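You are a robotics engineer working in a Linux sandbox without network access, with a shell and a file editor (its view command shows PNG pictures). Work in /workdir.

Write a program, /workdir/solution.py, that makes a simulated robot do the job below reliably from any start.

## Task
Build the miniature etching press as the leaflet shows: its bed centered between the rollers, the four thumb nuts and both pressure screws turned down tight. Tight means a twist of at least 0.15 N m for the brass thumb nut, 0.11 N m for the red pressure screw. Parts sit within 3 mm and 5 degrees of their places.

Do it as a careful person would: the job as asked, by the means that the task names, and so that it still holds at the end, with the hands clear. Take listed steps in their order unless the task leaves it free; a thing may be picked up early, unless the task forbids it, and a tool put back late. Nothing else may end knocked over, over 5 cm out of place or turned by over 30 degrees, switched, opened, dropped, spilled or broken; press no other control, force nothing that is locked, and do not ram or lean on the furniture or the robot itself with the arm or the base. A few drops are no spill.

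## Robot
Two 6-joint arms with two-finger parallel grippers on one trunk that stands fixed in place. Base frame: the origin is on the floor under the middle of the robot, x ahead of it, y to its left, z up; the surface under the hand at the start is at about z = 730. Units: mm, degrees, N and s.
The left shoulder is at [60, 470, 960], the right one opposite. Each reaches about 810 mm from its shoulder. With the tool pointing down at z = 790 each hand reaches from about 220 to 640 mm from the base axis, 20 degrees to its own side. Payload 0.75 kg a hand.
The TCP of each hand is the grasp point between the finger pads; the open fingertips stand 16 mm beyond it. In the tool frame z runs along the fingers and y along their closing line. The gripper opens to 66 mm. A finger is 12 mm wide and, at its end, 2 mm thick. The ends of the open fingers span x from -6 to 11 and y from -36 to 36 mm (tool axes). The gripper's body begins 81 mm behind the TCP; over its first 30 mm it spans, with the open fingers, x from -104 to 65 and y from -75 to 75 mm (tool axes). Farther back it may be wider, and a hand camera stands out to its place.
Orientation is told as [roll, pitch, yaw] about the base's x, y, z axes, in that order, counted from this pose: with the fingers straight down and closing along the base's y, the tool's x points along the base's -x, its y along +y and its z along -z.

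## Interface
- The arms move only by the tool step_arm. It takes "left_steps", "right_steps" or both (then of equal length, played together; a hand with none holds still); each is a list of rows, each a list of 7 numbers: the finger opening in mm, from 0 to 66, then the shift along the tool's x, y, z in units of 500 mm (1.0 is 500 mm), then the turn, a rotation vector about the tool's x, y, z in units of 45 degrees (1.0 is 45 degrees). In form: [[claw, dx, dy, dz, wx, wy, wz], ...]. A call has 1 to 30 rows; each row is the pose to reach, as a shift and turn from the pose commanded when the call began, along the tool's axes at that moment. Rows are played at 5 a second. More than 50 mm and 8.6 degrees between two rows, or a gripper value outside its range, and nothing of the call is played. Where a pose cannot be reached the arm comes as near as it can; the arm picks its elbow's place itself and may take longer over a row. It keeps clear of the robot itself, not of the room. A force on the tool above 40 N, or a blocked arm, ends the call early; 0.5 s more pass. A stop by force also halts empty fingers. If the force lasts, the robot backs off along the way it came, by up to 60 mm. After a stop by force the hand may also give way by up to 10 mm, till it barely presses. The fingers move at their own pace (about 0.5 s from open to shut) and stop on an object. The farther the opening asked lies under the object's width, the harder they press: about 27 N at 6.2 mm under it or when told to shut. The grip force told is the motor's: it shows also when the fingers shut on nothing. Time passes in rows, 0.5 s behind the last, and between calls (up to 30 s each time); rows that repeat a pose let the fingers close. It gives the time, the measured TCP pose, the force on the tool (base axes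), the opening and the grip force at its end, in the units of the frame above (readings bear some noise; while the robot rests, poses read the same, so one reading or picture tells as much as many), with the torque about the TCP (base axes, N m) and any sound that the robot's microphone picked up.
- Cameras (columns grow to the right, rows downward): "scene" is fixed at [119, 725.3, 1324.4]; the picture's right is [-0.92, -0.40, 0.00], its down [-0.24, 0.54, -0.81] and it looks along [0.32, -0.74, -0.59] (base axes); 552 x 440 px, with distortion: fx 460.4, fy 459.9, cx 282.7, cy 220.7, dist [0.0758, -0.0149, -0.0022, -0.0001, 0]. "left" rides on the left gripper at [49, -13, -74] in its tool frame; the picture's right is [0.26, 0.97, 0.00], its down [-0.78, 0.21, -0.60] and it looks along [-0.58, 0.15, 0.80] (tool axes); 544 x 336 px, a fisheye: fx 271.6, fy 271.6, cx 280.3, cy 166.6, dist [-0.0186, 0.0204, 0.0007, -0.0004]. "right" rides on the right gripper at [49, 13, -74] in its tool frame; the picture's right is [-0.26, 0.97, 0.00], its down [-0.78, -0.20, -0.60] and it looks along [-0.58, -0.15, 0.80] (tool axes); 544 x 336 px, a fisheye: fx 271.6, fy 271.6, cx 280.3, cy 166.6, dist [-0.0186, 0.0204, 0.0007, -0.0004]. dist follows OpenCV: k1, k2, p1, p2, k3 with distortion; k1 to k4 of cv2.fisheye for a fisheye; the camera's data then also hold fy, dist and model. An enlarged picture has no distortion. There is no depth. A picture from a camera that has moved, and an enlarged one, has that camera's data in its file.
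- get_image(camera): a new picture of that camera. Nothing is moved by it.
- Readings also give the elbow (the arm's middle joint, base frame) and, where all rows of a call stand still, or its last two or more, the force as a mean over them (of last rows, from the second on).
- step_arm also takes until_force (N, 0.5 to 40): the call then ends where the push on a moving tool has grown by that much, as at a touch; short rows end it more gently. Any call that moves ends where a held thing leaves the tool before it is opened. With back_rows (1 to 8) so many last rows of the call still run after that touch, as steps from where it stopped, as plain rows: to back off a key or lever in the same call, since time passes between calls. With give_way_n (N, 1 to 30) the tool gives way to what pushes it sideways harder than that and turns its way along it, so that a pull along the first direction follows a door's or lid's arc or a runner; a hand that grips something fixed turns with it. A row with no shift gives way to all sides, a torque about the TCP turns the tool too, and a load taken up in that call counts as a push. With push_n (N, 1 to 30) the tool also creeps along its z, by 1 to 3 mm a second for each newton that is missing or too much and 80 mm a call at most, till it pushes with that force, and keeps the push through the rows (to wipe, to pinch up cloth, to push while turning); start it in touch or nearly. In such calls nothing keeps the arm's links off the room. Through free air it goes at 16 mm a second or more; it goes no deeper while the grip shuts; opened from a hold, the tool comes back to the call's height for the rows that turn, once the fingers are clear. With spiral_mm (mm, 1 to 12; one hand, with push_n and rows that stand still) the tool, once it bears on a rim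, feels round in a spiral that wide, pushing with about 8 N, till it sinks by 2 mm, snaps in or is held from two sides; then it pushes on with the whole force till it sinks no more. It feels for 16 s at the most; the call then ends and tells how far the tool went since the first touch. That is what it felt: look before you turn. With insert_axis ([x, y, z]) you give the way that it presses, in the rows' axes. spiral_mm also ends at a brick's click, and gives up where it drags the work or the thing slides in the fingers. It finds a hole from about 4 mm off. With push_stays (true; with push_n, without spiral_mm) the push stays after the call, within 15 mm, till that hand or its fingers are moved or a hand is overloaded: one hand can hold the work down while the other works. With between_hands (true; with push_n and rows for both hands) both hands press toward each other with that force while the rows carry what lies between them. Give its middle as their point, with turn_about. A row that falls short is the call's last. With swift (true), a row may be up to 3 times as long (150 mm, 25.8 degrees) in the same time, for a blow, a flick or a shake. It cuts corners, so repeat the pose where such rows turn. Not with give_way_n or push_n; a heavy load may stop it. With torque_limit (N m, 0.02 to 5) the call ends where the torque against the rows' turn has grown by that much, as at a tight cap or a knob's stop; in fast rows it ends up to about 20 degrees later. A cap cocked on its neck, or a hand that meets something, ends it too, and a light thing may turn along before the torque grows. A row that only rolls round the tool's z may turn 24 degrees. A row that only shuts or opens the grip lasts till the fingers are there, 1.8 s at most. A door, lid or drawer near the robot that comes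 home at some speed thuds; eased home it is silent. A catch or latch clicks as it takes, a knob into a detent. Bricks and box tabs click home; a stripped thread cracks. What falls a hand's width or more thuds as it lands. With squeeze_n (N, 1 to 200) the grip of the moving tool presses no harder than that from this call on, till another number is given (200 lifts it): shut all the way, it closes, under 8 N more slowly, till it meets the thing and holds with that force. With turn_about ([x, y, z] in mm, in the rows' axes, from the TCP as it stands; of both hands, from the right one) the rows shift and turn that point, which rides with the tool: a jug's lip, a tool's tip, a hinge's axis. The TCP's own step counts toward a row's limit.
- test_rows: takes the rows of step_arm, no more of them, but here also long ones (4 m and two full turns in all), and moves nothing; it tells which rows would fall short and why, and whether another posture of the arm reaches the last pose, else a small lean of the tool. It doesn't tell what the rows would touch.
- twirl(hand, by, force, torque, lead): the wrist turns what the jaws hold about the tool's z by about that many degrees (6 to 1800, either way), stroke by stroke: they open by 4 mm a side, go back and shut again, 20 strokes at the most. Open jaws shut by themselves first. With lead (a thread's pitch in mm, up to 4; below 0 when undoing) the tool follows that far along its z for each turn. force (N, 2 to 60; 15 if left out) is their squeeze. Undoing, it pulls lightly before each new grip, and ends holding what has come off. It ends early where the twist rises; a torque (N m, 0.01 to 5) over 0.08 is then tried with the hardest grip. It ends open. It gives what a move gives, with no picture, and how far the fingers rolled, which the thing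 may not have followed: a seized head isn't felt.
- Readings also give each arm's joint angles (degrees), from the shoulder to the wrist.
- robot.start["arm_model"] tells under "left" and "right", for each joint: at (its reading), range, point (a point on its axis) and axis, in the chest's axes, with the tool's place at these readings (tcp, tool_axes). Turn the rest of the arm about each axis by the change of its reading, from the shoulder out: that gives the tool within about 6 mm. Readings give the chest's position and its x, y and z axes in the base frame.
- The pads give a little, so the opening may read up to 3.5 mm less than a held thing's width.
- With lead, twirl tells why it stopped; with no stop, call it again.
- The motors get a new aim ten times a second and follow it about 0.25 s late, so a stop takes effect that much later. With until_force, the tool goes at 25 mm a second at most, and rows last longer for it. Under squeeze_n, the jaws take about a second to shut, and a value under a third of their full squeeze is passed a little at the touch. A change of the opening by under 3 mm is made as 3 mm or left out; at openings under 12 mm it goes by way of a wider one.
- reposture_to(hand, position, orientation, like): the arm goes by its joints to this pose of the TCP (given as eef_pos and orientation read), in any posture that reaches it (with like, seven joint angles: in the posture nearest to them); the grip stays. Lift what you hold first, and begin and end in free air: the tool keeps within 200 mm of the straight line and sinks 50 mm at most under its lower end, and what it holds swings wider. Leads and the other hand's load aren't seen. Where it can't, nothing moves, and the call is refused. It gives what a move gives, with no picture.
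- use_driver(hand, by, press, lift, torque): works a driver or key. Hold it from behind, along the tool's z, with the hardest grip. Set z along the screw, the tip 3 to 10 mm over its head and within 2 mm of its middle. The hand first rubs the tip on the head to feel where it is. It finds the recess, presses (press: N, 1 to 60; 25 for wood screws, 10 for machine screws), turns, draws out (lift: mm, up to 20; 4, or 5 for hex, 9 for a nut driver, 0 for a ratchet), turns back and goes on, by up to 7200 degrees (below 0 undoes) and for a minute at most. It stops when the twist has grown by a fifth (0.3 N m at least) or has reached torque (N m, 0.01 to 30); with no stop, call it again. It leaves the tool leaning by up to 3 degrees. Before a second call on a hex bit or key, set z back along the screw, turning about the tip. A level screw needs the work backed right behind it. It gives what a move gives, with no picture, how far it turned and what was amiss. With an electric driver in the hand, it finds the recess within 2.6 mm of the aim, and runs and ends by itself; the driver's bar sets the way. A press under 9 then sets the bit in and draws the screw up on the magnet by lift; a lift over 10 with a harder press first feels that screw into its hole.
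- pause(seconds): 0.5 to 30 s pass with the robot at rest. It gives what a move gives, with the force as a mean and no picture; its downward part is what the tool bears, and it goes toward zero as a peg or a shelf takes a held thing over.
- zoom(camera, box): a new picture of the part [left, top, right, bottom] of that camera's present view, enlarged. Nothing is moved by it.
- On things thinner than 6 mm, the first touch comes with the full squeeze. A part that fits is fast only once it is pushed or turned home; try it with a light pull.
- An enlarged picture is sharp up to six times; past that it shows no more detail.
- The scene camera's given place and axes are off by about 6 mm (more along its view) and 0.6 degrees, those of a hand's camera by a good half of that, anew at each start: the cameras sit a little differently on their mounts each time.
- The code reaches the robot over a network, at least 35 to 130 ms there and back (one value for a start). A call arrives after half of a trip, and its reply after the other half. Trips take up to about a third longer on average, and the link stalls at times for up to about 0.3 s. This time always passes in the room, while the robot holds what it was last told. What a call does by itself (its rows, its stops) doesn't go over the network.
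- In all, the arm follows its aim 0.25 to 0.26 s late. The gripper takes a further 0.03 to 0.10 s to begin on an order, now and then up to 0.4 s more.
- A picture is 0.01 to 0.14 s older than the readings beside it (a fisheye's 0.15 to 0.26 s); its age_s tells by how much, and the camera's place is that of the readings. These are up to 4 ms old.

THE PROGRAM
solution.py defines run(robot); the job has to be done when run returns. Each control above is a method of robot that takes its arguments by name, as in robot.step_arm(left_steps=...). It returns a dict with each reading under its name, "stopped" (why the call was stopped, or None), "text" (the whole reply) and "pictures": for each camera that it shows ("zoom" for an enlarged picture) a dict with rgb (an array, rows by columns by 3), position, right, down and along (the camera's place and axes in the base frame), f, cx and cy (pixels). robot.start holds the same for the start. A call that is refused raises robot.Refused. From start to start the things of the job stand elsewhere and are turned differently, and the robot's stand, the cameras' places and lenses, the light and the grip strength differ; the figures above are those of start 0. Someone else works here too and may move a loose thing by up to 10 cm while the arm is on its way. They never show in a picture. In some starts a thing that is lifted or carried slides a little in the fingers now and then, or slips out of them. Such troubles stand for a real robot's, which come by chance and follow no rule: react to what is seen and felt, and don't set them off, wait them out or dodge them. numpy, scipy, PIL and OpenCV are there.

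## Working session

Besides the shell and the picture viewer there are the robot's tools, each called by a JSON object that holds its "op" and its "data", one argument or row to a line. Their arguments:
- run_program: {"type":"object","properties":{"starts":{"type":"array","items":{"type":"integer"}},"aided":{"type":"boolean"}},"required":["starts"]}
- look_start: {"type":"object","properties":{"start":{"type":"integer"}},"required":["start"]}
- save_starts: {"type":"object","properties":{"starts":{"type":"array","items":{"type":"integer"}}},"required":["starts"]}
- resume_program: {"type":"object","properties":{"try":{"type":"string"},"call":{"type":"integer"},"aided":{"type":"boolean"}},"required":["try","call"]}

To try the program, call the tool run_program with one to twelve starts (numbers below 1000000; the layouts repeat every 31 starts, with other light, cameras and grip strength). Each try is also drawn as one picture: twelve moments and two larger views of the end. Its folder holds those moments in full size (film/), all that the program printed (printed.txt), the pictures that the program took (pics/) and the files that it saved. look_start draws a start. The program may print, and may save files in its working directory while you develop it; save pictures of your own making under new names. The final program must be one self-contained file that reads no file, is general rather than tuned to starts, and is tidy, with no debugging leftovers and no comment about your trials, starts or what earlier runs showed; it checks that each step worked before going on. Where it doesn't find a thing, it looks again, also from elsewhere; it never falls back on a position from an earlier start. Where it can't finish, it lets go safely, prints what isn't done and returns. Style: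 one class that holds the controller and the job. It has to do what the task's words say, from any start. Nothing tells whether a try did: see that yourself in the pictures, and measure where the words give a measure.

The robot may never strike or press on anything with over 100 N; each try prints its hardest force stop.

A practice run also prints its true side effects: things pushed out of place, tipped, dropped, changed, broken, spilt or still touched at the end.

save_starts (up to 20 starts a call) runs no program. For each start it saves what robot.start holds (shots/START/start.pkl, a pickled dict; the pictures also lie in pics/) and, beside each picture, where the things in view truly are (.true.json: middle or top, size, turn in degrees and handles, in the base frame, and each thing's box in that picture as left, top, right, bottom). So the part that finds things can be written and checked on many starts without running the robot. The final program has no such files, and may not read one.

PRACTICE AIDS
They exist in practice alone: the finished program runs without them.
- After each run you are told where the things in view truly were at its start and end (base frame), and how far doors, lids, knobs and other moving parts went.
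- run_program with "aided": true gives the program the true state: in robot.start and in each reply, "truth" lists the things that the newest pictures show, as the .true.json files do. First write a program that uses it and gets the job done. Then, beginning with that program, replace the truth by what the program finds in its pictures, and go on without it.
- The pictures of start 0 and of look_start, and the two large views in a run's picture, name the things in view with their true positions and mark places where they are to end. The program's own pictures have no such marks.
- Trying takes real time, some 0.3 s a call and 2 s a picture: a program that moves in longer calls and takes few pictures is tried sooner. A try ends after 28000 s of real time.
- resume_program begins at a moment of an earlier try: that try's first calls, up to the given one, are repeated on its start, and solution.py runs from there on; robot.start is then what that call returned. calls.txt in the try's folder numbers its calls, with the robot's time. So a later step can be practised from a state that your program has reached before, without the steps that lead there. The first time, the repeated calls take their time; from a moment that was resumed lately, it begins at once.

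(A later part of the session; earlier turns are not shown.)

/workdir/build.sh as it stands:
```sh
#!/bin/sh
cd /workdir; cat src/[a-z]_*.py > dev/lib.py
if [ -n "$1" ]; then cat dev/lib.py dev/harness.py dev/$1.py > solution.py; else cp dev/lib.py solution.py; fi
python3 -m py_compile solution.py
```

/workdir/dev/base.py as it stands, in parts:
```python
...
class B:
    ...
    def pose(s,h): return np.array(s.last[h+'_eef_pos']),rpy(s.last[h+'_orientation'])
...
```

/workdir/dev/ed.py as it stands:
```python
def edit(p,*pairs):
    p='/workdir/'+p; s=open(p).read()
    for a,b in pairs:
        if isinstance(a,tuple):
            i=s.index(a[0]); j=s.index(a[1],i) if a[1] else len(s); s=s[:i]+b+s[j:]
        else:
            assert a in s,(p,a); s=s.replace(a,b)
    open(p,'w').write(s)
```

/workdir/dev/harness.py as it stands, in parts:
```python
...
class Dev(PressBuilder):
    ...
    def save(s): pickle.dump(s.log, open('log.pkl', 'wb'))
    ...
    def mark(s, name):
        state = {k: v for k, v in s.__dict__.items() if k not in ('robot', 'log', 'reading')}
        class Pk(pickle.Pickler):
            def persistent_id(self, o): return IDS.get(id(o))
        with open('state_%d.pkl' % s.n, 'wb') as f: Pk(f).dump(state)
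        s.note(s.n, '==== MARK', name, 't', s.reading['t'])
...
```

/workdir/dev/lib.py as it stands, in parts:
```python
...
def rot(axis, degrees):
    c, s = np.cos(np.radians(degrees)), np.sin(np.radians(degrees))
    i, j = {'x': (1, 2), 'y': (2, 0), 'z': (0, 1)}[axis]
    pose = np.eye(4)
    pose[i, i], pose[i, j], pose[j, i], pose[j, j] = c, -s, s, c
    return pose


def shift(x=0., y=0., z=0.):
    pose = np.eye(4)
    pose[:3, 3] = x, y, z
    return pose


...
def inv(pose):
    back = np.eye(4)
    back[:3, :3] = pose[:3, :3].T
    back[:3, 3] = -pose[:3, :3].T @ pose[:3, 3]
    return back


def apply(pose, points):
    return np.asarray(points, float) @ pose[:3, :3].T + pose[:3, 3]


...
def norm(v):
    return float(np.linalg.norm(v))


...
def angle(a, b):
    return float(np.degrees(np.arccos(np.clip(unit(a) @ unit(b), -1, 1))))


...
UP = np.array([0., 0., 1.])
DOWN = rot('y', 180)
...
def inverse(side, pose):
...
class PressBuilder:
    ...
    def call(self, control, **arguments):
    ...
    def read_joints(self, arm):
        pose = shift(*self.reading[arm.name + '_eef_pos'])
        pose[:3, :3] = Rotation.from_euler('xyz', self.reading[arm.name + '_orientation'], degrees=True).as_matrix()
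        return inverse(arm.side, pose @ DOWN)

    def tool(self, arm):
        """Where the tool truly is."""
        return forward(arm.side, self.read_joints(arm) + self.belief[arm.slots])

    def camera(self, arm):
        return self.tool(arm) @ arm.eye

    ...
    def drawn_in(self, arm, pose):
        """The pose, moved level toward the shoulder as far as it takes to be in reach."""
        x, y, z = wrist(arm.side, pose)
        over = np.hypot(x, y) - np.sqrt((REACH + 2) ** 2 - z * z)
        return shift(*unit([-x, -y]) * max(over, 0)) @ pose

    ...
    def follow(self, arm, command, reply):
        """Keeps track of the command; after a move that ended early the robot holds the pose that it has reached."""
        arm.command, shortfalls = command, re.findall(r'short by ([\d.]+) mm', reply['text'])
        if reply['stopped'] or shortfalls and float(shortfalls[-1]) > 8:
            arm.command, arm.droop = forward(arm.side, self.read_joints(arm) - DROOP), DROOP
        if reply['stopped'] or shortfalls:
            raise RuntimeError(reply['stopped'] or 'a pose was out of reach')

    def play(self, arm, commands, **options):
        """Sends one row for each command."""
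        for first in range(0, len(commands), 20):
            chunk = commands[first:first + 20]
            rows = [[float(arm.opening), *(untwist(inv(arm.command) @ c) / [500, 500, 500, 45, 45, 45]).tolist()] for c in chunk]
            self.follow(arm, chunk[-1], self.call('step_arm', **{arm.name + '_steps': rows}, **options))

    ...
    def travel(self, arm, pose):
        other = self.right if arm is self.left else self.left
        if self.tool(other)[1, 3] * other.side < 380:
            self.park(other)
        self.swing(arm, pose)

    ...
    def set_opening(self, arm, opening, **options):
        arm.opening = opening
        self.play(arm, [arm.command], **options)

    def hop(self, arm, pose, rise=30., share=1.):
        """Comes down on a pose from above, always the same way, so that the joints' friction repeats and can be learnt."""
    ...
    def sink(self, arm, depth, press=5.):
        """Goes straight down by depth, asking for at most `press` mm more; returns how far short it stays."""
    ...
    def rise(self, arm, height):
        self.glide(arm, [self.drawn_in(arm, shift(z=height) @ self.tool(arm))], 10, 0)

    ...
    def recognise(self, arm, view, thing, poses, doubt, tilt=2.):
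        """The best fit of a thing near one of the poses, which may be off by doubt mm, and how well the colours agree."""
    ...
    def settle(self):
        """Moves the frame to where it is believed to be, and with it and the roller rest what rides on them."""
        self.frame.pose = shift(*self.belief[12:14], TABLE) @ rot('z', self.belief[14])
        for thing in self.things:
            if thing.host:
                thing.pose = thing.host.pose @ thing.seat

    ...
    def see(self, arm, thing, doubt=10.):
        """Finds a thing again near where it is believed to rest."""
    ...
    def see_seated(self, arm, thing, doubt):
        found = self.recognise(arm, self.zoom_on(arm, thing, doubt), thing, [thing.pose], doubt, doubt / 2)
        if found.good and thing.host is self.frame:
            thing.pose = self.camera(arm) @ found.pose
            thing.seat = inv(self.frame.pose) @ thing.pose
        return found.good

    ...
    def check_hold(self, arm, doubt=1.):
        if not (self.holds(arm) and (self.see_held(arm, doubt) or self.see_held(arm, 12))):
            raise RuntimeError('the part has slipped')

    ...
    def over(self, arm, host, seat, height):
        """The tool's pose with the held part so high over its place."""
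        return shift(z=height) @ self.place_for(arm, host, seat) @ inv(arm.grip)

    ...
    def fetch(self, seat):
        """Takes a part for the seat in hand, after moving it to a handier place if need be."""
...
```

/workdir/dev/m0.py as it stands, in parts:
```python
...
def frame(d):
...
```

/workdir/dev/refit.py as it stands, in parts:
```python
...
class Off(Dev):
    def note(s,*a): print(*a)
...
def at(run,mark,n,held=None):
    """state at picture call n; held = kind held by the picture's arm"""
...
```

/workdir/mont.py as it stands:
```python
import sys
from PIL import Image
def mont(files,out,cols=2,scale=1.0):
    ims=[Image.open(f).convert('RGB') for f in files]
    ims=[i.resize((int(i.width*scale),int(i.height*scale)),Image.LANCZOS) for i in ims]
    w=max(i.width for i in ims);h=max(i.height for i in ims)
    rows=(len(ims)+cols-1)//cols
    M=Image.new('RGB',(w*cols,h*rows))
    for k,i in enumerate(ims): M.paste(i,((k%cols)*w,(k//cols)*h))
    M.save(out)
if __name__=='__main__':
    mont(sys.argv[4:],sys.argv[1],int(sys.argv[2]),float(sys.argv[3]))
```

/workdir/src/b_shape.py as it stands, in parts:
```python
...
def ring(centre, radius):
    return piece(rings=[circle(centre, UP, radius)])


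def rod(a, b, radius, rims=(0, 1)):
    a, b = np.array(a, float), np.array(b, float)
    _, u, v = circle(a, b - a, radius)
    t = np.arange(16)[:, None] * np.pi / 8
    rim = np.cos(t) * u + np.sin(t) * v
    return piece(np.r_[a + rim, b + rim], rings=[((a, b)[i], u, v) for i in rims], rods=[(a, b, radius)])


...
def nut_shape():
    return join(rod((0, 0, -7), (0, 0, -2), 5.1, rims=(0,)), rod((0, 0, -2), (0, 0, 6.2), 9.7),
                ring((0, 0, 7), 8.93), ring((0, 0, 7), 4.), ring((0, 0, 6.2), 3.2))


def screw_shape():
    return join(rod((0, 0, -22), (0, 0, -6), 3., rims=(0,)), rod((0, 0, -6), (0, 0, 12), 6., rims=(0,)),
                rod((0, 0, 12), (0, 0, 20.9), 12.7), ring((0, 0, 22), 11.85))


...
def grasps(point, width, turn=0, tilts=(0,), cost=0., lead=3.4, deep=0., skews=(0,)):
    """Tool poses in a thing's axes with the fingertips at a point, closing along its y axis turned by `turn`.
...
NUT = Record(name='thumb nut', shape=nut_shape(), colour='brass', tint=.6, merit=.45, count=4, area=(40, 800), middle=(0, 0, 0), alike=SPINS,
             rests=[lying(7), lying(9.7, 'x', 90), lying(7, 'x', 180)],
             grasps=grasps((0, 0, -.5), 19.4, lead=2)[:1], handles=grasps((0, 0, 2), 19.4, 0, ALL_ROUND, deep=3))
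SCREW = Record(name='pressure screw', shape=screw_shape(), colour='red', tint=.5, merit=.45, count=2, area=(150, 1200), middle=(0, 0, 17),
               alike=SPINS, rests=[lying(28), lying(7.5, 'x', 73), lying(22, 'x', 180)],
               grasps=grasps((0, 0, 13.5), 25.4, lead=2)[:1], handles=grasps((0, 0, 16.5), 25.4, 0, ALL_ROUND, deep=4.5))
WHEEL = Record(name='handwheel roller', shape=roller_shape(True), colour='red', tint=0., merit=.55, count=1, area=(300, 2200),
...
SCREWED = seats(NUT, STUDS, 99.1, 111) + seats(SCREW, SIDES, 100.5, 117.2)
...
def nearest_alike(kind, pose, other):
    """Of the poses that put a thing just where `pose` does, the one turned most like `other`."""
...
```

{"op": "resume_program", "data": {
  "try": "029_start5",
  "call": 517
}}

```text
start 5: the program ran to its end; ended at 719 s after 45 calls; force stops 0; side effects: none; picture: runs/030_start5/film.png
truly, at the start (base frame, mm): handwheel roller middle [513.0, -127.0, 755.0], turned -85.0 degrees; miniature press bed middle [485.0, 263.0, 734.0], turned -87.0 degrees; plain steel roller middle [580.0, -111.0, 755.0], turned -85.0 degrees; brass lower bearing middle [320.0, 248.0, 739.0], turned -75.0 degrees; black upper bearing middle [315.0, 191.0, 741.0], turned 168.0 degrees; press bridge middle [462.0, 406.0, 736.0], turned -91.0 degrees; brass lower bearing middle [716.0, 293.0, 739.0], turned -24.0 degrees; black upper bearing middle [268.0, 264.0, 741.0], turned 30.0 degrees; press bridge middle [573.0, 346.0, 736.0], turned 120.0 degrees; brass thumb nut middle [363.0, -53.0, 737.0], turned -129.0 degrees; brass thumb nut middle [283.0, -79.0, 737.0], turned -77.0 degrees; red pressure screw middle [434.0, -236.0, 758.0], turned -99.0 degrees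; brass thumb nut middle [324.0, -166.0, 737.0], turned -5.0 degrees; brass thumb nut middle [366.0, -112.0, 737.0], turned -97.0 degrees; red pressure screw middle [426.0, -288.0, 758.0], turned -99.0 degrees; screw block middle [430.0, -262.0, 741.0], turned -99.0 degrees
truly, at the end (base frame, mm): handwheel roller middle [313.0, 31.0, 760.0], turned -85.0 degrees; miniature press bed middle [308.0, 41.0, 777.0], turned -86.0 degrees; plain steel roller middle [313.0, 41.0, 794.0], turned -86.0 degrees; brass lower bearing middle [315.0, -1.0, 757.0], turned -85.0 degrees; black upper bearing middle [309.0, 83.0, 797.0], turned -86.0 degrees; press bridge middle [314.0, -1.0, 818.0], turned -86.0 degrees; brass lower bearing middle [309.0, 83.0, 757.0], turned -86.0 degrees; black upper bearing middle [315.0, -1.0, 797.0], turned 95.0 degrees; press bridge middle [308.0, 83.0, 818.0], turned 94.0 degrees; brass thumb nut middle [363.0, -53.0, 737.0], turned -129.0 degrees; brass thumb nut middle [283.0, -79.0, 737.0], turned -77.0 degrees; red pressure screw middle [434.0, -236.0, 758.0], turned -99.0 degrees; brass thumb nut middle [285.0, -4.0, 829.0], turned -11.0 degrees; brass thumb nut middle [366.0, -112.0, 737.0], turned -97.0 degrees; red pressure screw middle [426.0, -288.0, 758.0], turned -99.0 degrees; miniature press frame middle [312.0, 41.0, 782.0], turned -86.0 degrees
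00574952462
shut   t 676 tip [ 0.69 -1.22  1.67] dq [ 0.34  1.27  0.77  0.09 -0.54  0.21] q7 -146 F [-2.4, -2.8, -0.2] Mz -0.08 w 19.1 16.2 
turned t 680 tip [-0.05 -0.32  1.67] dq [ 0.45  1.24  0.83  0.11 -0.71 -0.86] q7 153 F [0.8, 2.4, -0.2] Mz 0.1 w 18.6 14.4 
open   t 680 tip [-0.71 -3.66  1.74] dq [ 0.35  1.31  0.68  0.06  0.33 -0.3 ] q7 154 F [-0.9, 0.2, -1.7] Mz 0.08 w 32.5 0.1 
back   t 684 tip [ 0.93 -2.76  1.98] dq [ 0.32  1.29  0.67 -0.15 -0.07  0.49] q7 -146 F [-1.1, -0.8, -1.0] Mz -0.11 w 32.5 0.1 
   nut (True, True) [ 1.93 -0.76  6.68] 1.4455542703629907
shut   t 686 tip [ 0.43 -1.27  1.56] dq [ 0.39  1.49  0.69  0.09 -0.31  0.17] q7 -146 F [-1.6, -0.6, -0.4] Mz -0.13 w 19.1 15.5 
turned t 689 tip [ 0.27 -0.81  1.37] dq [ 0.45  1.42  0.86  0.07 -0.61 -0.84] q7 153 F [1.4, 2.9, -1.7] Mz 0.09 w 18.3 13.4 
open   t 690 tip [ 1.27 -2.34  1.46] dq [ 0.27  1.4   0.87  0.06 -0.4  -0.51] q7 153 F [0.0, 2.6, -2.3] Mz 0.16 w 32.5 0.1 
back   t 694 tip [ 1.68 -2.79  1.97] dq [ 0.26  1.39  0.79 -0.08 -0.22  0.69] q7 -145 F [1.0, 2.7, -1.5] Mz -0.05 w 32.5 0.1 
   nut (True, True) [ 1.79 -1.75  5.87] 0.8052924842914919
shut   t 695 tip [ 0.51 -1.86  2.95] dq [ 0.33  1.58  0.7   0.22 -0.25  0.26] q7 -146 F [-0.4, 2.5, -0.9] Mz -0.12 w 18.8 15.6 
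turned t 699 tip [ 0.7  -2.63  2.86] dq [ 0.35  1.6   0.67  0.02 -0.07 -0.8 ] q7 153 F [3.3, 8.1, -0.2] Mz 0.14 w 18.6 14.4 
open   t 700 tip [ 1.   -2.54  2.86] dq [ 0.32  1.63  0.62  0.02 -0.07 -0.23] q7 154 F [2.9, 6.6, -1.5] Mz 0.07 w 31.6 0.0 
back   t 703 tip [ 0.57 -3.98  2.85] dq [0.23 1.52 0.83 0.14 0.07 0.8 ] q7 -145 F [-1.7, -2.7, -2.6] Mz -0.12 w 31.6 0.1 
   nut (True, True) [ 1.79 -0.17  5.33] 0.6591351798159891
shut   t 705 tip [-0.64 -1.04  3.65] dq [ 0.43  1.65  0.72  0.07 -0.01  0.42] q7 -146 F [-1.4, 0.9, -0.2] Mz -0.1 w 18.8 15.8 
turned t 708 tip [ 0.31 -0.77  3.76] dq [ 0.38  1.68  0.65  0.02 -0.12 -0.87] q7 153 F [-0.4, 1.8, 0.1] Mz 0.14 w 18.3 14.4 
open   t 709 tip [ 0.5  -0.88  3.76] dq [ 0.35  1.66  0.69  0.02 -0.16 -0.3 ] q7 154 F [0.2, 1.9, -2.2] Mz 0.13 w 32.5 0.1 
back   t 713 tip [ 0.76 -1.3   3.75] dq [ 0.27  1.63  0.75  0.1  -0.17  0.65] q7 -145 F [0.8, 2.5, -3.1] Mz -0.08 w 32.5 0.1 
   nut (True, True) [1.86 0.07 4.51] 0.781795136639298
shut   t 714 tip [-0.3  -0.57  3.58] dq [ 0.37  1.68  0.64  0.16 -0.01  0.23] q7 -146 F [-1.0, 1.4, 0.4] Mz -0.08 w 18.8 16.2 
turned t 718 tip [0.1 0.5 3.5] dq [ 0.4   1.64  0.72  0.16 -0.41 -1.22] q7 153 F [2.3, 4.6, -0.2] Mz 0.3 w 18.6 14.9
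```

```bash
cd /workdir && head -22 runs/030_start5/printed.txt | cut -c1-170; grep -i "nut" runs/030_start5/notes.txt | cut -c1-150; python3 mont.py pics/a.png 4 0.6 $(grep -i "see thumb" runs/030_start5/notes.txt | awk '{printf "runs/030_start5/v%04d.jpg ",$1}')
```

```text
sunk   t 648 tip [1.48 1.14 9.52] dq [ 0.35  0.13 -0.01  0.14  0.87  0.35] q7 14 F [-2.0, -2.0, 8.8] Mz -0.09 w 18.8 33.0 
turned t 650 tip [ 0.18 -1.67  8.8 ] dq [ 0.3   0.04  0.31  0.17  1.27 -0.73] q7 153 F [-3.3, -5.9, 13.5] Mz 0.13 w 18.8 32.9 
open   t 652 tip [ 2.02 -0.29  3.14] dq [ 0.33  0.66  0.32 -0.16  0.34  0.08] q7 154 F [-2.8, -5.7, 2.3] Mz 0.1 w 31.9 0.1 
back   t 655 tip [ 2.3  -0.38  2.24] dq [ 0.29  0.67  0.48 -0.12  0.07  1.06] q7 -145 F [-0.7, -2.9, 0.4] Mz -0.1 w 31.9 0.1 
   nut (True, True) [1.77 0.18 9.86] 0.8382049098797796
shut   t 657 tip [1.87 0.76 2.45] dq [ 0.34  0.91  0.49 -0.02 -0.21  0.37] q7 -146 F [-4.1, -4.2, -0.1] Mz -0.05 w 18.6 12.7 
turned t 660 tip [0.24 1.56 1.92] dq [ 0.44  1.01  0.43  0.24 -0.13 -0.69] q7 153 F [-0.2, 0.2, -0.7] Mz 0.13 w 18.6 12.8 
open   t 662 tip [0.64 0.04 1.91] dq [ 0.34  1.    0.43  0.19  0.16 -0.26] q7 154 F [-3.0, -4.4, -0.7] Mz -0.04 w 32.5 0.0 
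back   t 665 tip [ 2.26 -0.57  1.94] dq [ 0.23  1.01  0.41 -0.02  0.11  0.86] q7 -145 F [-1.0, -0.8, -0.1] Mz -0.1 w 32.5 0.1 
   nut (True, True) [1.51 0.37 8.76] 0.9452040388403639
shut   t 666 tip [1.08 0.39 1.68] dq [ 0.3   1.11  0.66  0.11 -0.39 -0.03] q7 -146 F [-2.5, -3.0, 0.9] Mz -0.07 w 18.6 13.3 
turned t 670 tip [-0.06  1.29  1.48] dq [ 0.46  1.15  0.62  0.11 -0.42 -0.93] q7 153 F [-0.8, 1.0, -0.5] Mz 0.09 w 18.6 11.9 
open   t 671 tip [-0.39 -1.48  1.46] dq [ 0.34  1.12  0.68  0.1   0.2  -0.33] q7 154 F [-3.6, -6.3, -0.7] Mz 0.11 w 32.5 0.0 
back   t 674 tip [ 0.79 -1.01  1.78] dq [0.28 1.13 0.61 0.02 0.04 0.5 ] q7 -146 F [0.9, 2.9, -1.0] Mz -0.12 w 32.5 0.1 
   nut (True, True) [ 1.19 -1.46  8.05] 1.1372200574952462
shut   t 676 tip [ 0.69 -1.22  1.67] dq [ 0.34  1.27  0.77  0.09 -0.54  0.21] q7 -146 F [-2.4, -2.8, -0.2] Mz -0.08 w 19.1 16.2 
turned t 680 tip [-0.05 -0.32  1.67] dq [ 0.45  1.24  0.83  0.11 -0.71 -0.86] q7 153 F [0.8, 2.4, -0.2] Mz 0.1 w 18.6 14.4 
open   t 680 tip [-0.71 -3.66  1.74] dq [ 0.35  1.31  0.68  0.06  0.33 -0.3 ] q7 154 F [-0.9, 0.2, -1.7] Mz 0.08 w 32.5 0.1 
back   t 684 tip [ 0.93 -2.76  1.98] dq [ 0.32  1.29  0.67 -0.15 -0.07  0.49] q7 -146 F [-1.1, -0.8, -1.0] Mz -0.11 w 32.5 0.1 
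   nut (True, True) [ 1.93 -0.76  6.68] 1.4455542703629907
shut   t 686 tip [ 0.43 -1.27  1.56] dq [ 0.39  1.49  0.69  0.09 -0.31  0.17] q7 -146 F [-1.6, -0.6, -0.4] Mz -0.13 w 19.1 15.5 
turned t 689 tip [ 0.27 -0.81  1.37] dq [ 0.45  1.42  0.86  0.07 -0.61 -0.84] q7 153 F [1.4, 2.9, -1.7] Mz 0.09 w 18.3 13.4 
523 see thumb nut s0.72 n415 t0.83 b0.00 [ 1.77  0.18  0.86  0.63 -0.56  8.12]
529 see thumb nut s0.73 n415 t0.84 b0.00 [-0.24  0.21 -1.1   0.1  -0.05 -2.73]
535 see thumb nut s0.72 n415 t0.84 b0.00 [-0.5  -1.8  -0.68  0.44  0.5   4.73]
541 see thumb nut s0.70 n413 t0.85 b0.00 [ 0.85  0.53 -1.38  0.3  -0.06  1.68]
547 see thumb nut s0.71 n413 t0.85 b0.00 [-0.34 -0.95 -0.79 -0.62  0.4  -1.45]
553 see thumb nut s0.71 n414 t0.85 b0.00 [ 0.28  1.55 -0.56 -0.14 -0.03 -0.  ]
559 see thumb nut s0.71 n413 t0.84 b0.00 [ 0.11  0.21 -0.83  0.12 -0.19  2.11]
```

View /workdir/pics/a.png

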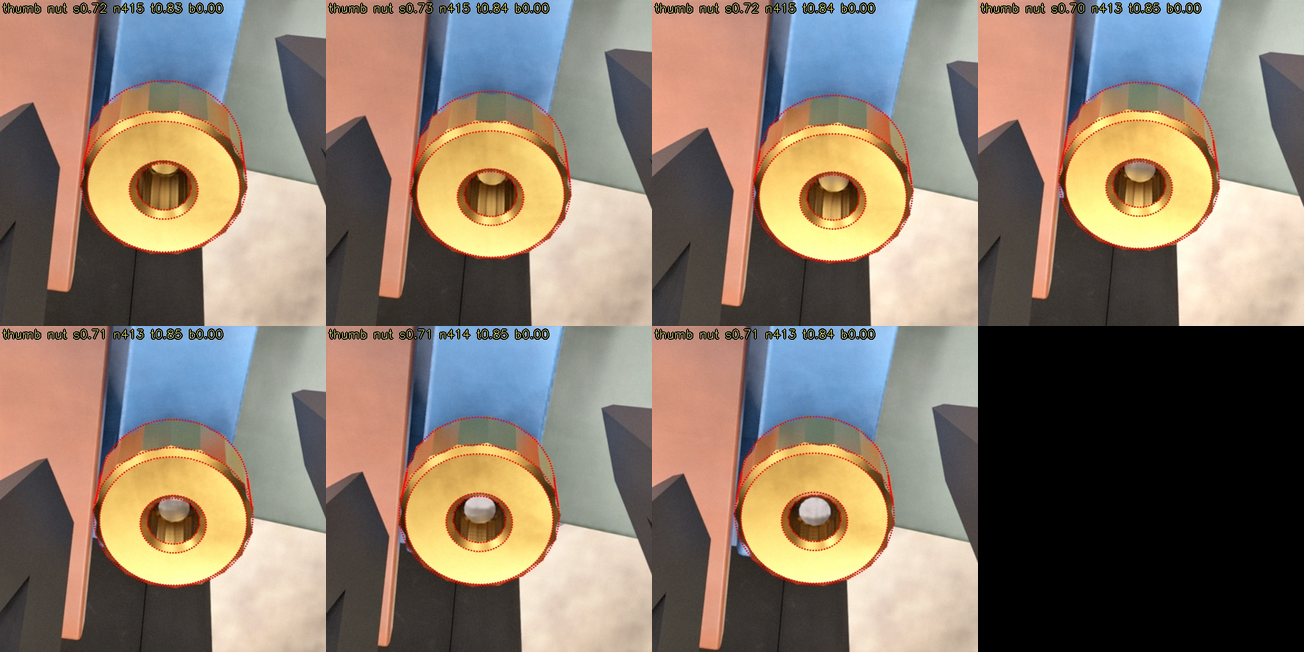

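```bash
cd /workdir && grep -i "frame" runs/030_start5/notes.txt | cut -c1-190 | head -8; grep -E "held|see |absorb" runs/029_start5/notes.txt | cut -c1-170 | head -30; python3 mont.py pics/a.png 2 1.1 runs/030_start5/v0522.jpg runs/030_start5/v0558.jpg
```

```text
522 see frame s0.91 n48 t0.60 b0.00 [-0.36  1.16 -0.45  0.45 -0.58  2.1 ]
522 absorb right frame score 0.91 chi 10.9 inn [-0.32  1.45 -0.45  0.44 -0.58  1.58] [ 0.95  0.28 -0.39 -1.97 -0.32  2.05] [311.26  42.     4.25]
528 NOT SEEN frame s0.87 n50 t0.60 b0.00 [-0.06 -0.14  0.06 -0.13  0.13  0.42]
528 absorb right frame score 0.87 chi 0.8 inn [-0.15 -0.22  0.06 -0.13  0.13  0.28] [ 0.96  0.24 -0.29 -1.93 -0.45  2.31] [311.35  42.08   4.39]
534 see frame s0.88 n53 t0.62 b0.00 [ 0.85  0.64  0.14 -0.24 -0.13 -1.13]
534 absorb right frame score 0.88 chi 4.5 inn [ 0.82  0.39  0.14 -0.24 -0.13 -0.78] [ 0.9   0.09 -0.01 -1.85 -0.53  1.6 ] [311.36  42.34   4.04]
540 see frame s0.85 n70 t0.61 b0.00 [-0.16 -1.54  0.26 -0.62 -0.06 -0.61]
540 absorb right frame score 0.85 chi 3.2 inn [-0.2  -1.8   0.26 -0.62 -0.06 -0.37] [ 0.8   0.04  0.18 -1.58 -1.03  1.1 ] [311.39  42.6    3.8 ]
496 see thumb nut s0.85 n207 t1.00 b0.00 [ 2.51  2.64  4.25  0.45 -0.59  4.49]
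496 absorb right thumb nut score 0.85 chi 1.1 inn [ 3.1   2.49  4.25  0.43 -0.61  0.63] [ 1.23  0.81  0.01 -2.81 -0.81  1.1 ] 
499 see thumb nut s0.73 n414 t0.99 b0.00 [-0.89  0.22 -1.3  -0.18  0.68  4.13]
499 absorb right thumb nut score 0.73 chi 0.8 inn [ 0.31 -0.01 -1.3  -0.14  0.69 -1.65] [ 1.26  0.53  0.25 -2.84 -0.98  1.19] 
501 see thumb nut s0.72 n414 t0.99 b0.00 [ 0.32  0.22 -0.45 -0.33  0.33  3.48]
501 absorb right thumb nut score 0.72 chi 0.3 inn [ 0.02 -0.08 -0.45 -0.31  0.35 -1.53] [ 1.27  0.48  0.29 -2.83 -1.04  1.2 ] 
505 held thumb nut s0.72 n361 change [-1.01  0.23 -0.37 -1.13  1.48 -0.03] pos [ 3.19  0.23 15.91] w 18.8
509 held thumb nut s0.71 n360 change [ 0.18 -0.01 -0.25  0.19 -0.51 -0.02] pos [ 3.02  0.21 16.16] w 18.8
510 see frame s0.86 n180 t0.92 b0.00 [ 0.44 -2.6  -5.42 -0.41 -0.09  0.13]
510 absorb right frame score 0.86 chi 1.2 inn [ 0.26 -2.56 -5.42 -0.41 -0.09  0.06] [ 1.26  0.17 -0.12 -2.58 -0.7   1.2 ] [311.5   42.42   3.7 ]
512 held thumb nut s0.72 n361 change [-0.13  0.    0.15 -0.09  0.45  0.02] pos [ 3.15  0.22 16.01] w 18.8
513 see frame s0.88 n173 t0.92 b0.00 [ 0.29 -0.2   0.04  0.   -0.54  0.04]
513 absorb right frame score 0.88 chi 1.6 inn [ 0.4  -0.1   0.04  0.   -0.54  0.04] [ 1.17  0.2  -0.17 -2.37 -0.64  1.14] [311.41  42.31   3.69]
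516 held thumb nut s0.71 n361 change [-0.01  0.01  0.03  0.08 -0.01  0.  ] pos [ 3.16  0.23 15.99] w 18.8
517 see frame s0.80 n163 t0.96 b0.00 [-0.17  0.34 -0.03  0.24 -0.22  0.04]
517 absorb right frame score 0.80 chi 0.7 inn [-0.03  0.36 -0.03  0.24 -0.22 -0.  ] [ 1.15  0.23 -0.22 -2.37 -0.56  1.14] [311.27  42.28   3.73]
524 held thumb nut s0.73 n358 change [-0.03 -0.07 -0.18 -0.49  0.14  0.02] pos [ 3.19  0.15 16.16] w 18.8
525 see frame s0.80 n156 t0.95 b0.00 [ 0.19  0.1  -0.1   0.27 -0.3  -0.04]
525 absorb right frame score 0.80 chi 0.8 inn [ 0.22  0.24 -0.1   0.27 -0.3  -0.05] [ 1.15  0.25 -0.27 -2.35 -0.46  1.13] [311.25  42.14   3.74]
```

View /workdir/pics/a.png

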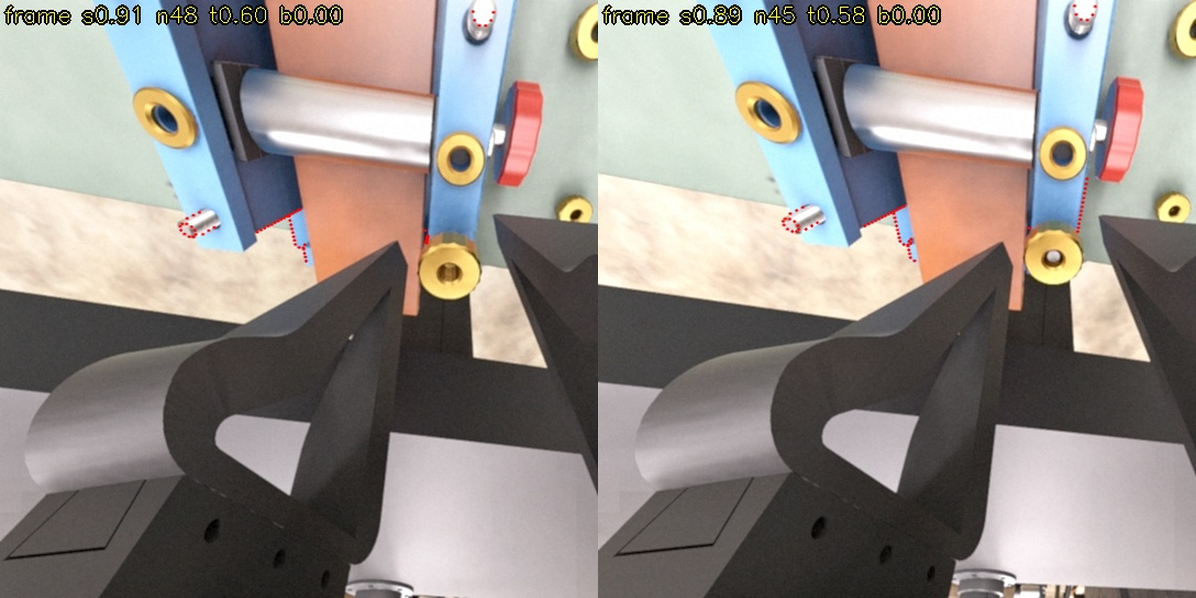

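```bash
cd /workdir && cat > /tmp/e.py <<'E'
exec(open('/workdir/dev/ed.py').read())
edit('src/b_shape.py',('''rod((0, 0, -7), (0, 0, -2), 5.1, rims=(0,)), rod((0, 0, -2), (0, 0, 6.2), 9.7),
                ring((0, 0, 7), 8.93), ring((0, 0, 7), 4.), ring((0, 0, 6.2), 3.2))''','''rod((0, 0, -7), (0, 0, -2), 5.25, rims=(0,)), rod((0, 0, -2), (0, 0, 6.2), 10.),
                ring((0, 0, 7), 9.2), ring((0, 0, 7), 4.12), ring((0, 0, 6.2), 3.3))'''),
('rod((0, 0, 12), (0, 0, 20.9), 12.7), ring((0, 0, 22), 11.85)','rod((0, 0, 12), (0, 0, 21.1), 13.), ring((0, 0, 22), 12.13)'),
('grasps((0, 0, -.5), 19.4, lead=2)','grasps((0, 0, -1), 19.6, lead=1)'),('grasps((0, 0, 13.5), 25.4, lead=2)','grasps((0, 0, 13), 25.6, lead=1)'))
E
python3 /tmp/e.py; cat > /tmp/t.py <<'E'
exec(open('/workdir/dev/refit.py').read())
seat=SCREWED[3]
for k,n in enumerate((523,529,535,541,547,553,559)):
    s,arm,view=at('030_start5','029_start5/state_517',n)
    s.belief=at('029_start5',517,517)[0].belief; s.settle()
    t=arm.held; arm.held=None; t.host=s.frame; t.seat=shift(z=5.8-.83*k)@seat.pose; s.settle()
    s.note=lambda *a:0
    f=s.recognise(arm,view,t,[t.pose],3,1.5); print(n,'%.2f'%f.score,'expected %.1f'%(5.8-.83*k),(inv(s.frame.pose)@s.camera(arm)@f.pose-seat.pose)[:3,3])
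E
./build.sh x14; python3 /tmp/t.py; grep MARK runs/030_start5/notes.txt
cat > dev/x14.py <<'E'
def roll(s,arm,deg,pace=23.,**o):
    rows=[[float(arm.opening),0,0,0,0,0,t/45] for t in np.linspace(0,deg,int(abs(deg)/pace)+2)]
    r=s.call('step_arm',**{arm.name+'_steps':rows},**o); s.follow(arm,arm.command@rot('z',deg),r); return r
def run(robot):
    s=Dev(robot,'030_start5/state_562')
    try:
        seat=SCREWED[3]; arm=s.right; host=s.frame
        def rep(tag):
            R=s.reading; tip=apply(inv(host.pose@seat.pose)@s.tool(arm),[0,0,16])
            s.note('REP %-6s'%tag,'t %.0f'%R['t'],'tip',tip,'dq7 %.2f'%(s.read_joints(arm)-inverse(arm.side,arm.command))[5],'q7 %.0f'%R['right_joint angles'][6],'F',R['right_ft_force'],'Mz',R['right_moment'][2],'w',R['right_gripper_width'],R['right_gripper_force'],[l for l in R['text'].split('\n') if 'sound' in l or 'heard' in l])
        roll(s,arm,-200); s.sink(arm,1.5); roll(s,arm,20); rep('free')
        arm.opening=0
        for k in range(10): roll(s,arm,3); rep('step')
        for k in range(3): roll(s,arm,40); rep('slip')
        s.set_opening(arm,32); s.rise(arm,50)
        for t in s.things:
            if t.kind is NUT and t.host is host: t.done=True; t.seat=seat.pose
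        s.settle()
        seat=SCREWED[4]
        arm=s.fetch(seat); thing=arm.held
        arm.goal=nearest_alike(SCREW,arm.goal,shift()@rot('z',110)@DOWN@arm.grip)
        s.travel(arm, s.drawn_in(arm, s.over(arm, host, seat, seat.entry + 40)))
        for attempt in range(12):
            if attempt<2 or attempt%3==0:
                s.check_hold(arm); s.see(arm,host,2 if attempt else 12)
            miss=s.miss(arm,host,seat)
            if attempt and norm(miss[:2])<.8: break
            s.hop(arm,s.over(arm,host,seat,seat.entry+3),30,.5 if attempt else 1.)
        s.mark('above')
        for k in range(8):
            s.play(arm,[shift(z=-2)@arm.command]); s.note('REP down',s.miss(arm,host,seat),s.reading['right_ft_force'])
            if s.reading['right_ft_force'][2]>7: break
        s.mark('on')
        roll(s,arm,150-s.reading['right_joint angles'][6]); rep('first')
        arm.held=None; thing.host=host; thing.seat=inv(host.pose)@s.tool(arm)@arm.grip; s.settle()
        for k in range(11):
            arm.opening=38; roll(s,arm,-300); rep('back')
            ok=s.see_seated(arm,thing,3); s.note('REP   screw',ok,(thing.seat-seat.pose)[:3,3],angle(thing.seat[:3,2],UP))
            tip=apply(inv(host.pose@seat.pose)@s.tool(arm),[0,0,16])
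            if tip[2]>15.5: s.play(arm,[shift(z=-min(tip[2]-14,3))@arm.command])
            arm.opening=22; roll(s,arm,300); rep('turned')
        s.set_opening(arm,38); s.mark('end')
    except RuntimeError as e: print('gave up',e)
    finally: s.save()
E
./build.sh x14
```

```text
523 0.73 expected 5.8 [-0.14 -0.15  6.91]
529 0.72 expected 5.0 [-0.02 -0.09  5.96]
535 0.72 expected 4.1 [-0.27 -0.58  5.25]
541 0.70 expected 3.3 [-0.11 -0.22  4.32]
547 0.71 expected 2.5 [-0.24 -1.07  3.45]
553 0.71 expected 1.7 [ 0.1  -0.96  2.87]
559 0.71 expected 0.8 [ 0.09 -1.08  1.89]
562 ==== MARK end t 718.6
```

{"op": "resume_program", "data": {
  "try": "030_start5",
  "call": 562
}}

```text
start 5: the program ran to its end; ended at 739 s after 18 calls; force stops 0; side effects: none; picture: runs/031_start5/film.png
truly, at the start (base frame, mm): handwheel roller middle [513.0, -127.0, 755.0], turned -85.0 degrees; miniature press bed middle [485.0, 263.0, 734.0], turned -87.0 degrees; plain steel roller middle [580.0, -111.0, 755.0], turned -85.0 degrees; brass lower bearing middle [320.0, 248.0, 739.0], turned -75.0 degrees; black upper bearing middle [315.0, 191.0, 741.0], turned 168.0 degrees; press bridge middle [462.0, 406.0, 736.0], turned -91.0 degrees; brass lower bearing middle [716.0, 293.0, 739.0], turned -24.0 degrees; black upper bearing middle [268.0, 264.0, 741.0], turned 30.0 degrees; press bridge middle [573.0, 346.0, 736.0], turned 120.0 degrees; brass thumb nut middle [363.0, -53.0, 737.0], turned -129.0 degrees; brass thumb nut middle [283.0, -79.0, 737.0], turned -77.0 degrees; red pressure screw middle [434.0, -236.0, 758.0], turned -99.0 degrees; brass thumb nut middle [324.0, -166.0, 737.0], turned -5.0 degrees; brass thumb nut middle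 [366.0, -112.0, 737.0], turned -97.0 degrees; red pressure screw middle [426.0, -288.0, 758.0], turned -99.0 degrees; screw block middle [430.0, -262.0, 741.0], turned -99.0 degrees
truly, at the end (base frame, mm): handwheel roller middle [313.0, 31.0, 760.0], turned -85.0 degrees; miniature press bed middle [308.0, 41.0, 777.0], turned -86.0 degrees; plain steel roller middle [313.0, 41.0, 794.0], turned -85.0 degrees; brass lower bearing middle [315.0, -1.0, 757.0], turned -85.0 degrees; black upper bearing middle [309.0, 83.0, 797.0], turned -86.0 degrees; press bridge middle [315.0, -1.0, 818.0], turned -86.0 degrees; brass lower bearing middle [309.0, 83.0, 757.0], turned -86.0 degrees; black upper bearing middle [316.0, -1.0, 797.0], turned 94.0 degrees; press bridge middle [308.0, 83.0, 818.0], turned 94.0 degrees; brass thumb nut middle [283.0, -79.0, 737.0], turned -77.0 degrees; red pressure screw middle [434.0, -236.0, 758.0], turned -99.0 degrees; brass thumb nut middle [285.0, -4.0, 829.0], turned -25.0 degrees; brass thumb nut middle [366.0, -112.0, 737.0], turned -97.0 degrees; miniature press frame middle [312.0, 41.0, 782.0], turned -86.0 degrees; roller rest middle [534.0, -117.0, 743.0], turned -85.0 degrees; screw block middle [430.0, -262.0, 741.0], turned -99.0 degrees
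580 STOP step_arm stopped in row 3 (right hand): the held thing left the tool; the commanded pose is now the measured one
gave up stopped in row 3 (right hand): the held thing left the tool; the commanded pose is now the measured one
```

```bash
cd /workdir && grep -E "REP|sink|held|see " runs/031_start5/notes.txt | grep -v "see pressure" | sed 's/REP //' | cut -c1-150
```

```text
567 sink 1.5 short 1.5 moved [1.24 2.23 0.02] F [2.3, 4.9, -0.1]
free   t 726 tip [2.29 0.64 3.53] dq7 -0.64 q7 -27 F [-0.7, 0.5, 0.3] Mz 0.06 w 31.6 0.1 []
step   t 727 tip [0.45 0.86 3.51] dq7 -1.26 q7 -24 F [4.5, 7.4, 3.7] Mz 0.36 w 18.3 33.3 []
step   t 728 tip [0.47 0.85 3.52] dq7 -0.99 q7 -21 F [2.4, 5.3, 1.4] Mz 0.45 w 18.6 32.5 []
step   t 729 tip [0.49 0.98 3.43] dq7 -1.38 q7 -18 F [0.5, 1.2, -0.3] Mz 0.42 w 18.6 32.7 []
step   t 730 tip [0.69 1.17 3.42] dq7 -1.43 q7 -16 F [0.7, 1.3, -0.5] Mz 0.42 w 18.8 33.3 []
step   t 731 tip [0.68 0.73 3.43] dq7 -0.88 q7 -12 F [-4.0, -4.3, -0.2] Mz 0.32 w 18.8 32.5 []
step   t 732 tip [0.93 1.22 3.44] dq7 -0.81 q7 -9 F [4.5, 9.0, 3.8] Mz 0.25 w 18.8 32.6 []
step   t 733 tip [0.67 0.66 3.43] dq7 -0.52 q7 -6 F [-3.4, -4.9, -0.6] Mz 0.23 w 18.8 33.0 []
step   t 734 tip [0.64 0.47 3.42] dq7 -0.99 q7 -3 F [-1.9, -2.0, 0.1] Mz 0.23 w 18.6 32.7 []
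step   t 735 tip [0.63 0.03 3.33] dq7 -0.31 q7 1 F [-5.6, -5.7, 0.8] Mz 0.2 w 18.3 32.7 []
step   t 736 tip [0.94 0.45 3.32] dq7 -0.59 q7 3 F [2.8, 5.4, 2.9] Mz 0.16 w 18.3 33.1 []
slip   t 737 tip [-3.22 -0.89  3.25] dq7 -1.20 q7 43 F [-1.4, 0.0, 6.1] Mz 0.32 w 18.0 32.9 []
```

```bash
cd /workdir && python3 - <<'E'
s=open('dev/x14.py').read()
i=s.index("        roll(s,arm,-200)"); j=s.index("        s.set_opening(arm,32); s.rise")
open('dev/x14.py','w').write(s[:i]+s[j:])
E
./build.sh x14
```

```text
(no output)
```

{"op": "resume_program", "data": {
  "try": "030_start5",
  "call": 562
}}

```text
start 5: the program ran to its end; ended at 817 s after 55 calls; force stops 0; side effects: ep screw1 is still touched; picture: runs/032_start5/film.png
truly, at the start (base frame, mm): handwheel roller middle [513.0, -127.0, 755.0], turned -85.0 degrees; miniature press bed middle [485.0, 263.0, 734.0], turned -87.0 degrees; plain steel roller middle [580.0, -111.0, 755.0], turned -85.0 degrees; brass lower bearing middle [320.0, 248.0, 739.0], turned -75.0 degrees; black upper bearing middle [315.0, 191.0, 741.0], turned 168.0 degrees; press bridge middle [462.0, 406.0, 736.0], turned -91.0 degrees; brass lower bearing middle [716.0, 293.0, 739.0], turned -24.0 degrees; black upper bearing middle [268.0, 264.0, 741.0], turned 30.0 degrees; press bridge middle [573.0, 346.0, 736.0], turned 120.0 degrees; brass thumb nut middle [363.0, -53.0, 737.0], turned -129.0 degrees; brass thumb nut middle [283.0, -79.0, 737.0], turned -77.0 degrees; red pressure screw middle [434.0, -236.0, 758.0], turned -99.0 degrees; brass thumb nut middle [324.0, -166.0, 737.0], turned -5.0 degrees; brass thumb nut middle [366.0, -112.0, 737.0], turned -97.0 degrees; red pressure screw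 middle [426.0, -288.0, 758.0], turned -99.0 degrees; screw block middle [430.0, -262.0, 741.0], turned -99.0 degrees
truly, at the end (base frame, mm): handwheel roller middle [315.0, 27.0, 760.0], turned -88.0 degrees; miniature press bed middle [310.0, 38.0, 777.0], turned -88.0 degrees; plain steel roller middle [315.0, 37.0, 794.0], turned -88.0 degrees; brass lower bearing middle [315.0, -4.0, 757.0], turned -88.0 degrees; black upper bearing middle [313.0, 80.0, 797.0], turned -88.0 degrees; press bridge middle [315.0, -4.0, 818.0], turned -88.0 degrees; brass lower bearing middle [312.0, 80.0, 757.0], turned -88.0 degrees; black upper bearing middle [316.0, -4.0, 797.0], turned 92.0 degrees; press bridge middle [312.0, 80.0, 818.0], turned 92.0 degrees; brass thumb nut middle [363.0, -53.0, 737.0], turned -129.0 degrees; brass thumb nut middle [283.0, -79.0, 737.0], turned -77.0 degrees; red pressure screw middle [432.0, -240.0, 758.0], turned -103.0 degrees; brass thumb nut middle [285.0, -6.0, 829.0], turned -13.0 degrees; red pressure screw middle [315.0, -4.0, 831.0], turned -13.0 degrees; miniature press frame middle [314.0, 37.0, 782.0], turned -88.0 degrees; roller rest middle [534.0, -117.0, 743.0], turned -85.0 degrees
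617 STOP step_arm stopped in row 15 (right hand): the held thing left the tool; the commanded pose is now the measured one
gave up stopped in row 15 (right hand): the held thing left the tool; the commanded pose is now the measured one
```

```bash
cd /workdir && grep -E "REP|sink|held|see " runs/032_start5/notes.txt | awk '!/see pressure/ || NR<8' | grep -v "REP back" | sed 's/REP //' | cut -c1-130
```

```text
568 see pressure screw s0.70 n149 t0.99 b0.00 [ 3.19  5.31 -0.34 -0.61  0.49  3.08]
571 see pressure screw s0.60 n212 t1.00 b0.00 [-0.27  0.06 -0.41 -0.06  0.48 -0.01]
573 see pressure screw s0.56 n212 t0.98 b0.00 [ 0.43 -0.11 -0.21  0.34 -0.48  2.95]
575 sink 11.9 short -0.5 moved [  1.22   0.56 -12.34] F [0.9, 0.7, 3.6]
578 held pressure  s0.59 n180 change [ 0.07 -0.15 -0.54  0.27 -0.48  0.  ] pos [ 2.13 -0.15 28.87] w 24.4
582 held pressure  s0.63 n181 change [ 0.09 -0.12 -0.16 -0.5   0.25 -0.01] pos [ 2.03 -0.26 29.03] w 24.4
583 see frame s0.82 n219 t0.96 b0.00 [ 0.68  1.32  1.38  0.52  0.44 -1.38]
585 held pressure  s0.62 n179 change [ 0.08 -0.05 -0.49 -0.09  0.18 -0.  ] pos [ 1.95 -0.31 29.52] w 24.4
586 see frame s0.83 n197 t0.93 b0.00 [-0.3   1.14  1.06  0.27  0.06  0.06]
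down [-0.27  0.66 18.96  0.12 -0.2  -0.  ] [0.3, 1.9, 3.0]
down [-0.11  0.29 16.46 -0.01 -0.14 -0.  ] [-1.3, -0.6, 2.6]
down [ 0.37  0.49 13.96 -0.01 -0.14 -0.  ] [-1.5, -2.0, 2.4]
down [ 0.09  0.71 13.23  0.05 -0.01 -0.  ] [0.7, 1.3, 2.5]
down [-0.03  0.41  9.83  0.06 -0.01 -0.  ] [0.3, 2.7, 2.4]
down [-0.2   0.73  8.54  0.1  -0.1  -0.  ] [0.2, 1.7, 2.5]
down [-0.55  0.4   6.83  0.06 -0.   -0.  ] [-0.6, 0.8, 2.8]
down [-1.01  0.77  5.31  0.03  0.09  0.  ] [-0.2, 2.4, 6.2]
first  t 761 tip [-1.03 -2.07 17.82] dq7 -0.90 q7 149 F [-1.8, -5.4, 8.4] Mz 0.14 w 24.4 32.4 []
  screw True [-1.63 -0.05  5.67] 1.1620868778193154
turned t 769 tip [-1.2   1.24 13.44] dq7 -0.80 q7 149 F [1.2, 2.2, 2.2] Mz 0.12 w 24.9 12.0 []
  screw True [-0.65 -0.15  6.08] 1.0997661542866946
turned t 777 tip [-1.07  0.13 12.75] dq7 -0.72 q7 149 F [-3.7, -5.8, -0.4] Mz 0.14 w 24.6 15.5 []
  screw True [-0.96  0.1   4.44] 0.7433684274496636
turned t 785 tip [-1.09  0.22 12.43] dq7 -0.96 q7 149 F [-1.9, -2.3, 0.0] Mz 0.11 w 24.6 15.6 []
  screw True [-1.25 -0.41  3.51] 1.018028981445142
turned t 792 tip [-1.13 -0.38 11.63] dq7 -1.01 q7 149 F [-2.6, -4.3, 0.5] Mz 0.11 w 24.9 13.3 []
  screw True [-0.61  0.03  2.77] 1.306694546182103
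turned t 801 tip [-1.22 -1.05 10.81] dq7 -0.97 q7 149 F [-4.1, -5.3, -0.6] Mz 0.13 w 24.9 13.0 []
  screw True [-0.66 -0.28  2.06] 1.6634614685170896
turned t 808 tip [-1.07  0.07 10.2 ] dq7 -0.96 q7 149 F [-1.1, -0.4, 0.2] Mz 0.09 w 24.6 15.9 []
  screw True [-0.26  0.3   1.25] 1.8998840491724631
```

```bash
cd /workdir && python3 mont.py pics/a.png 4 0.6 runs/032_start5/v0568.jpg runs/032_start5/v0573.jpg runs/032_start5/v0578.jpg runs/032_start5/v0585.jpg $(grep -i "see pressure" runs/032_start5/notes.txt | tail -7 | awk 'NR%2==1{printf "runs/032_start5/v%04d.jpg ",$1}'); grep "see pressure" runs/032_start5/notes.txt | cut -c1-60
```

```text
568 see pressure screw s0.70 n149 t0.99 b0.00 [ 3.19  5.31 -
571 see pressure screw s0.60 n212 t1.00 b0.00 [-0.27  0.06 -
573 see pressure screw s0.56 n212 t0.98 b0.00 [ 0.43 -0.11 -
598 see pressure screw s0.61 n220 t0.96 b0.00 [-0.22 -0.29  
601 see pressure screw s0.47 n218 t0.89 b0.00 [ 0.07  0.99  
604 see pressure screw s0.64 n218 t0.96 b0.00 [-0.22 -0.35 -
607 see pressure screw s0.58 n218 t0.97 b0.00 [ 0.53 -0.21 -
610 see pressure screw s0.63 n218 t0.96 b0.00 [-0.54  0.55 -
613 see pressure screw s0.57 n221 t0.95 b0.00 [ 0.3  -0.01 -
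616 see pressure screw s0.65 n212 t0.95 b0.00 [-0.64  0.27 -
```

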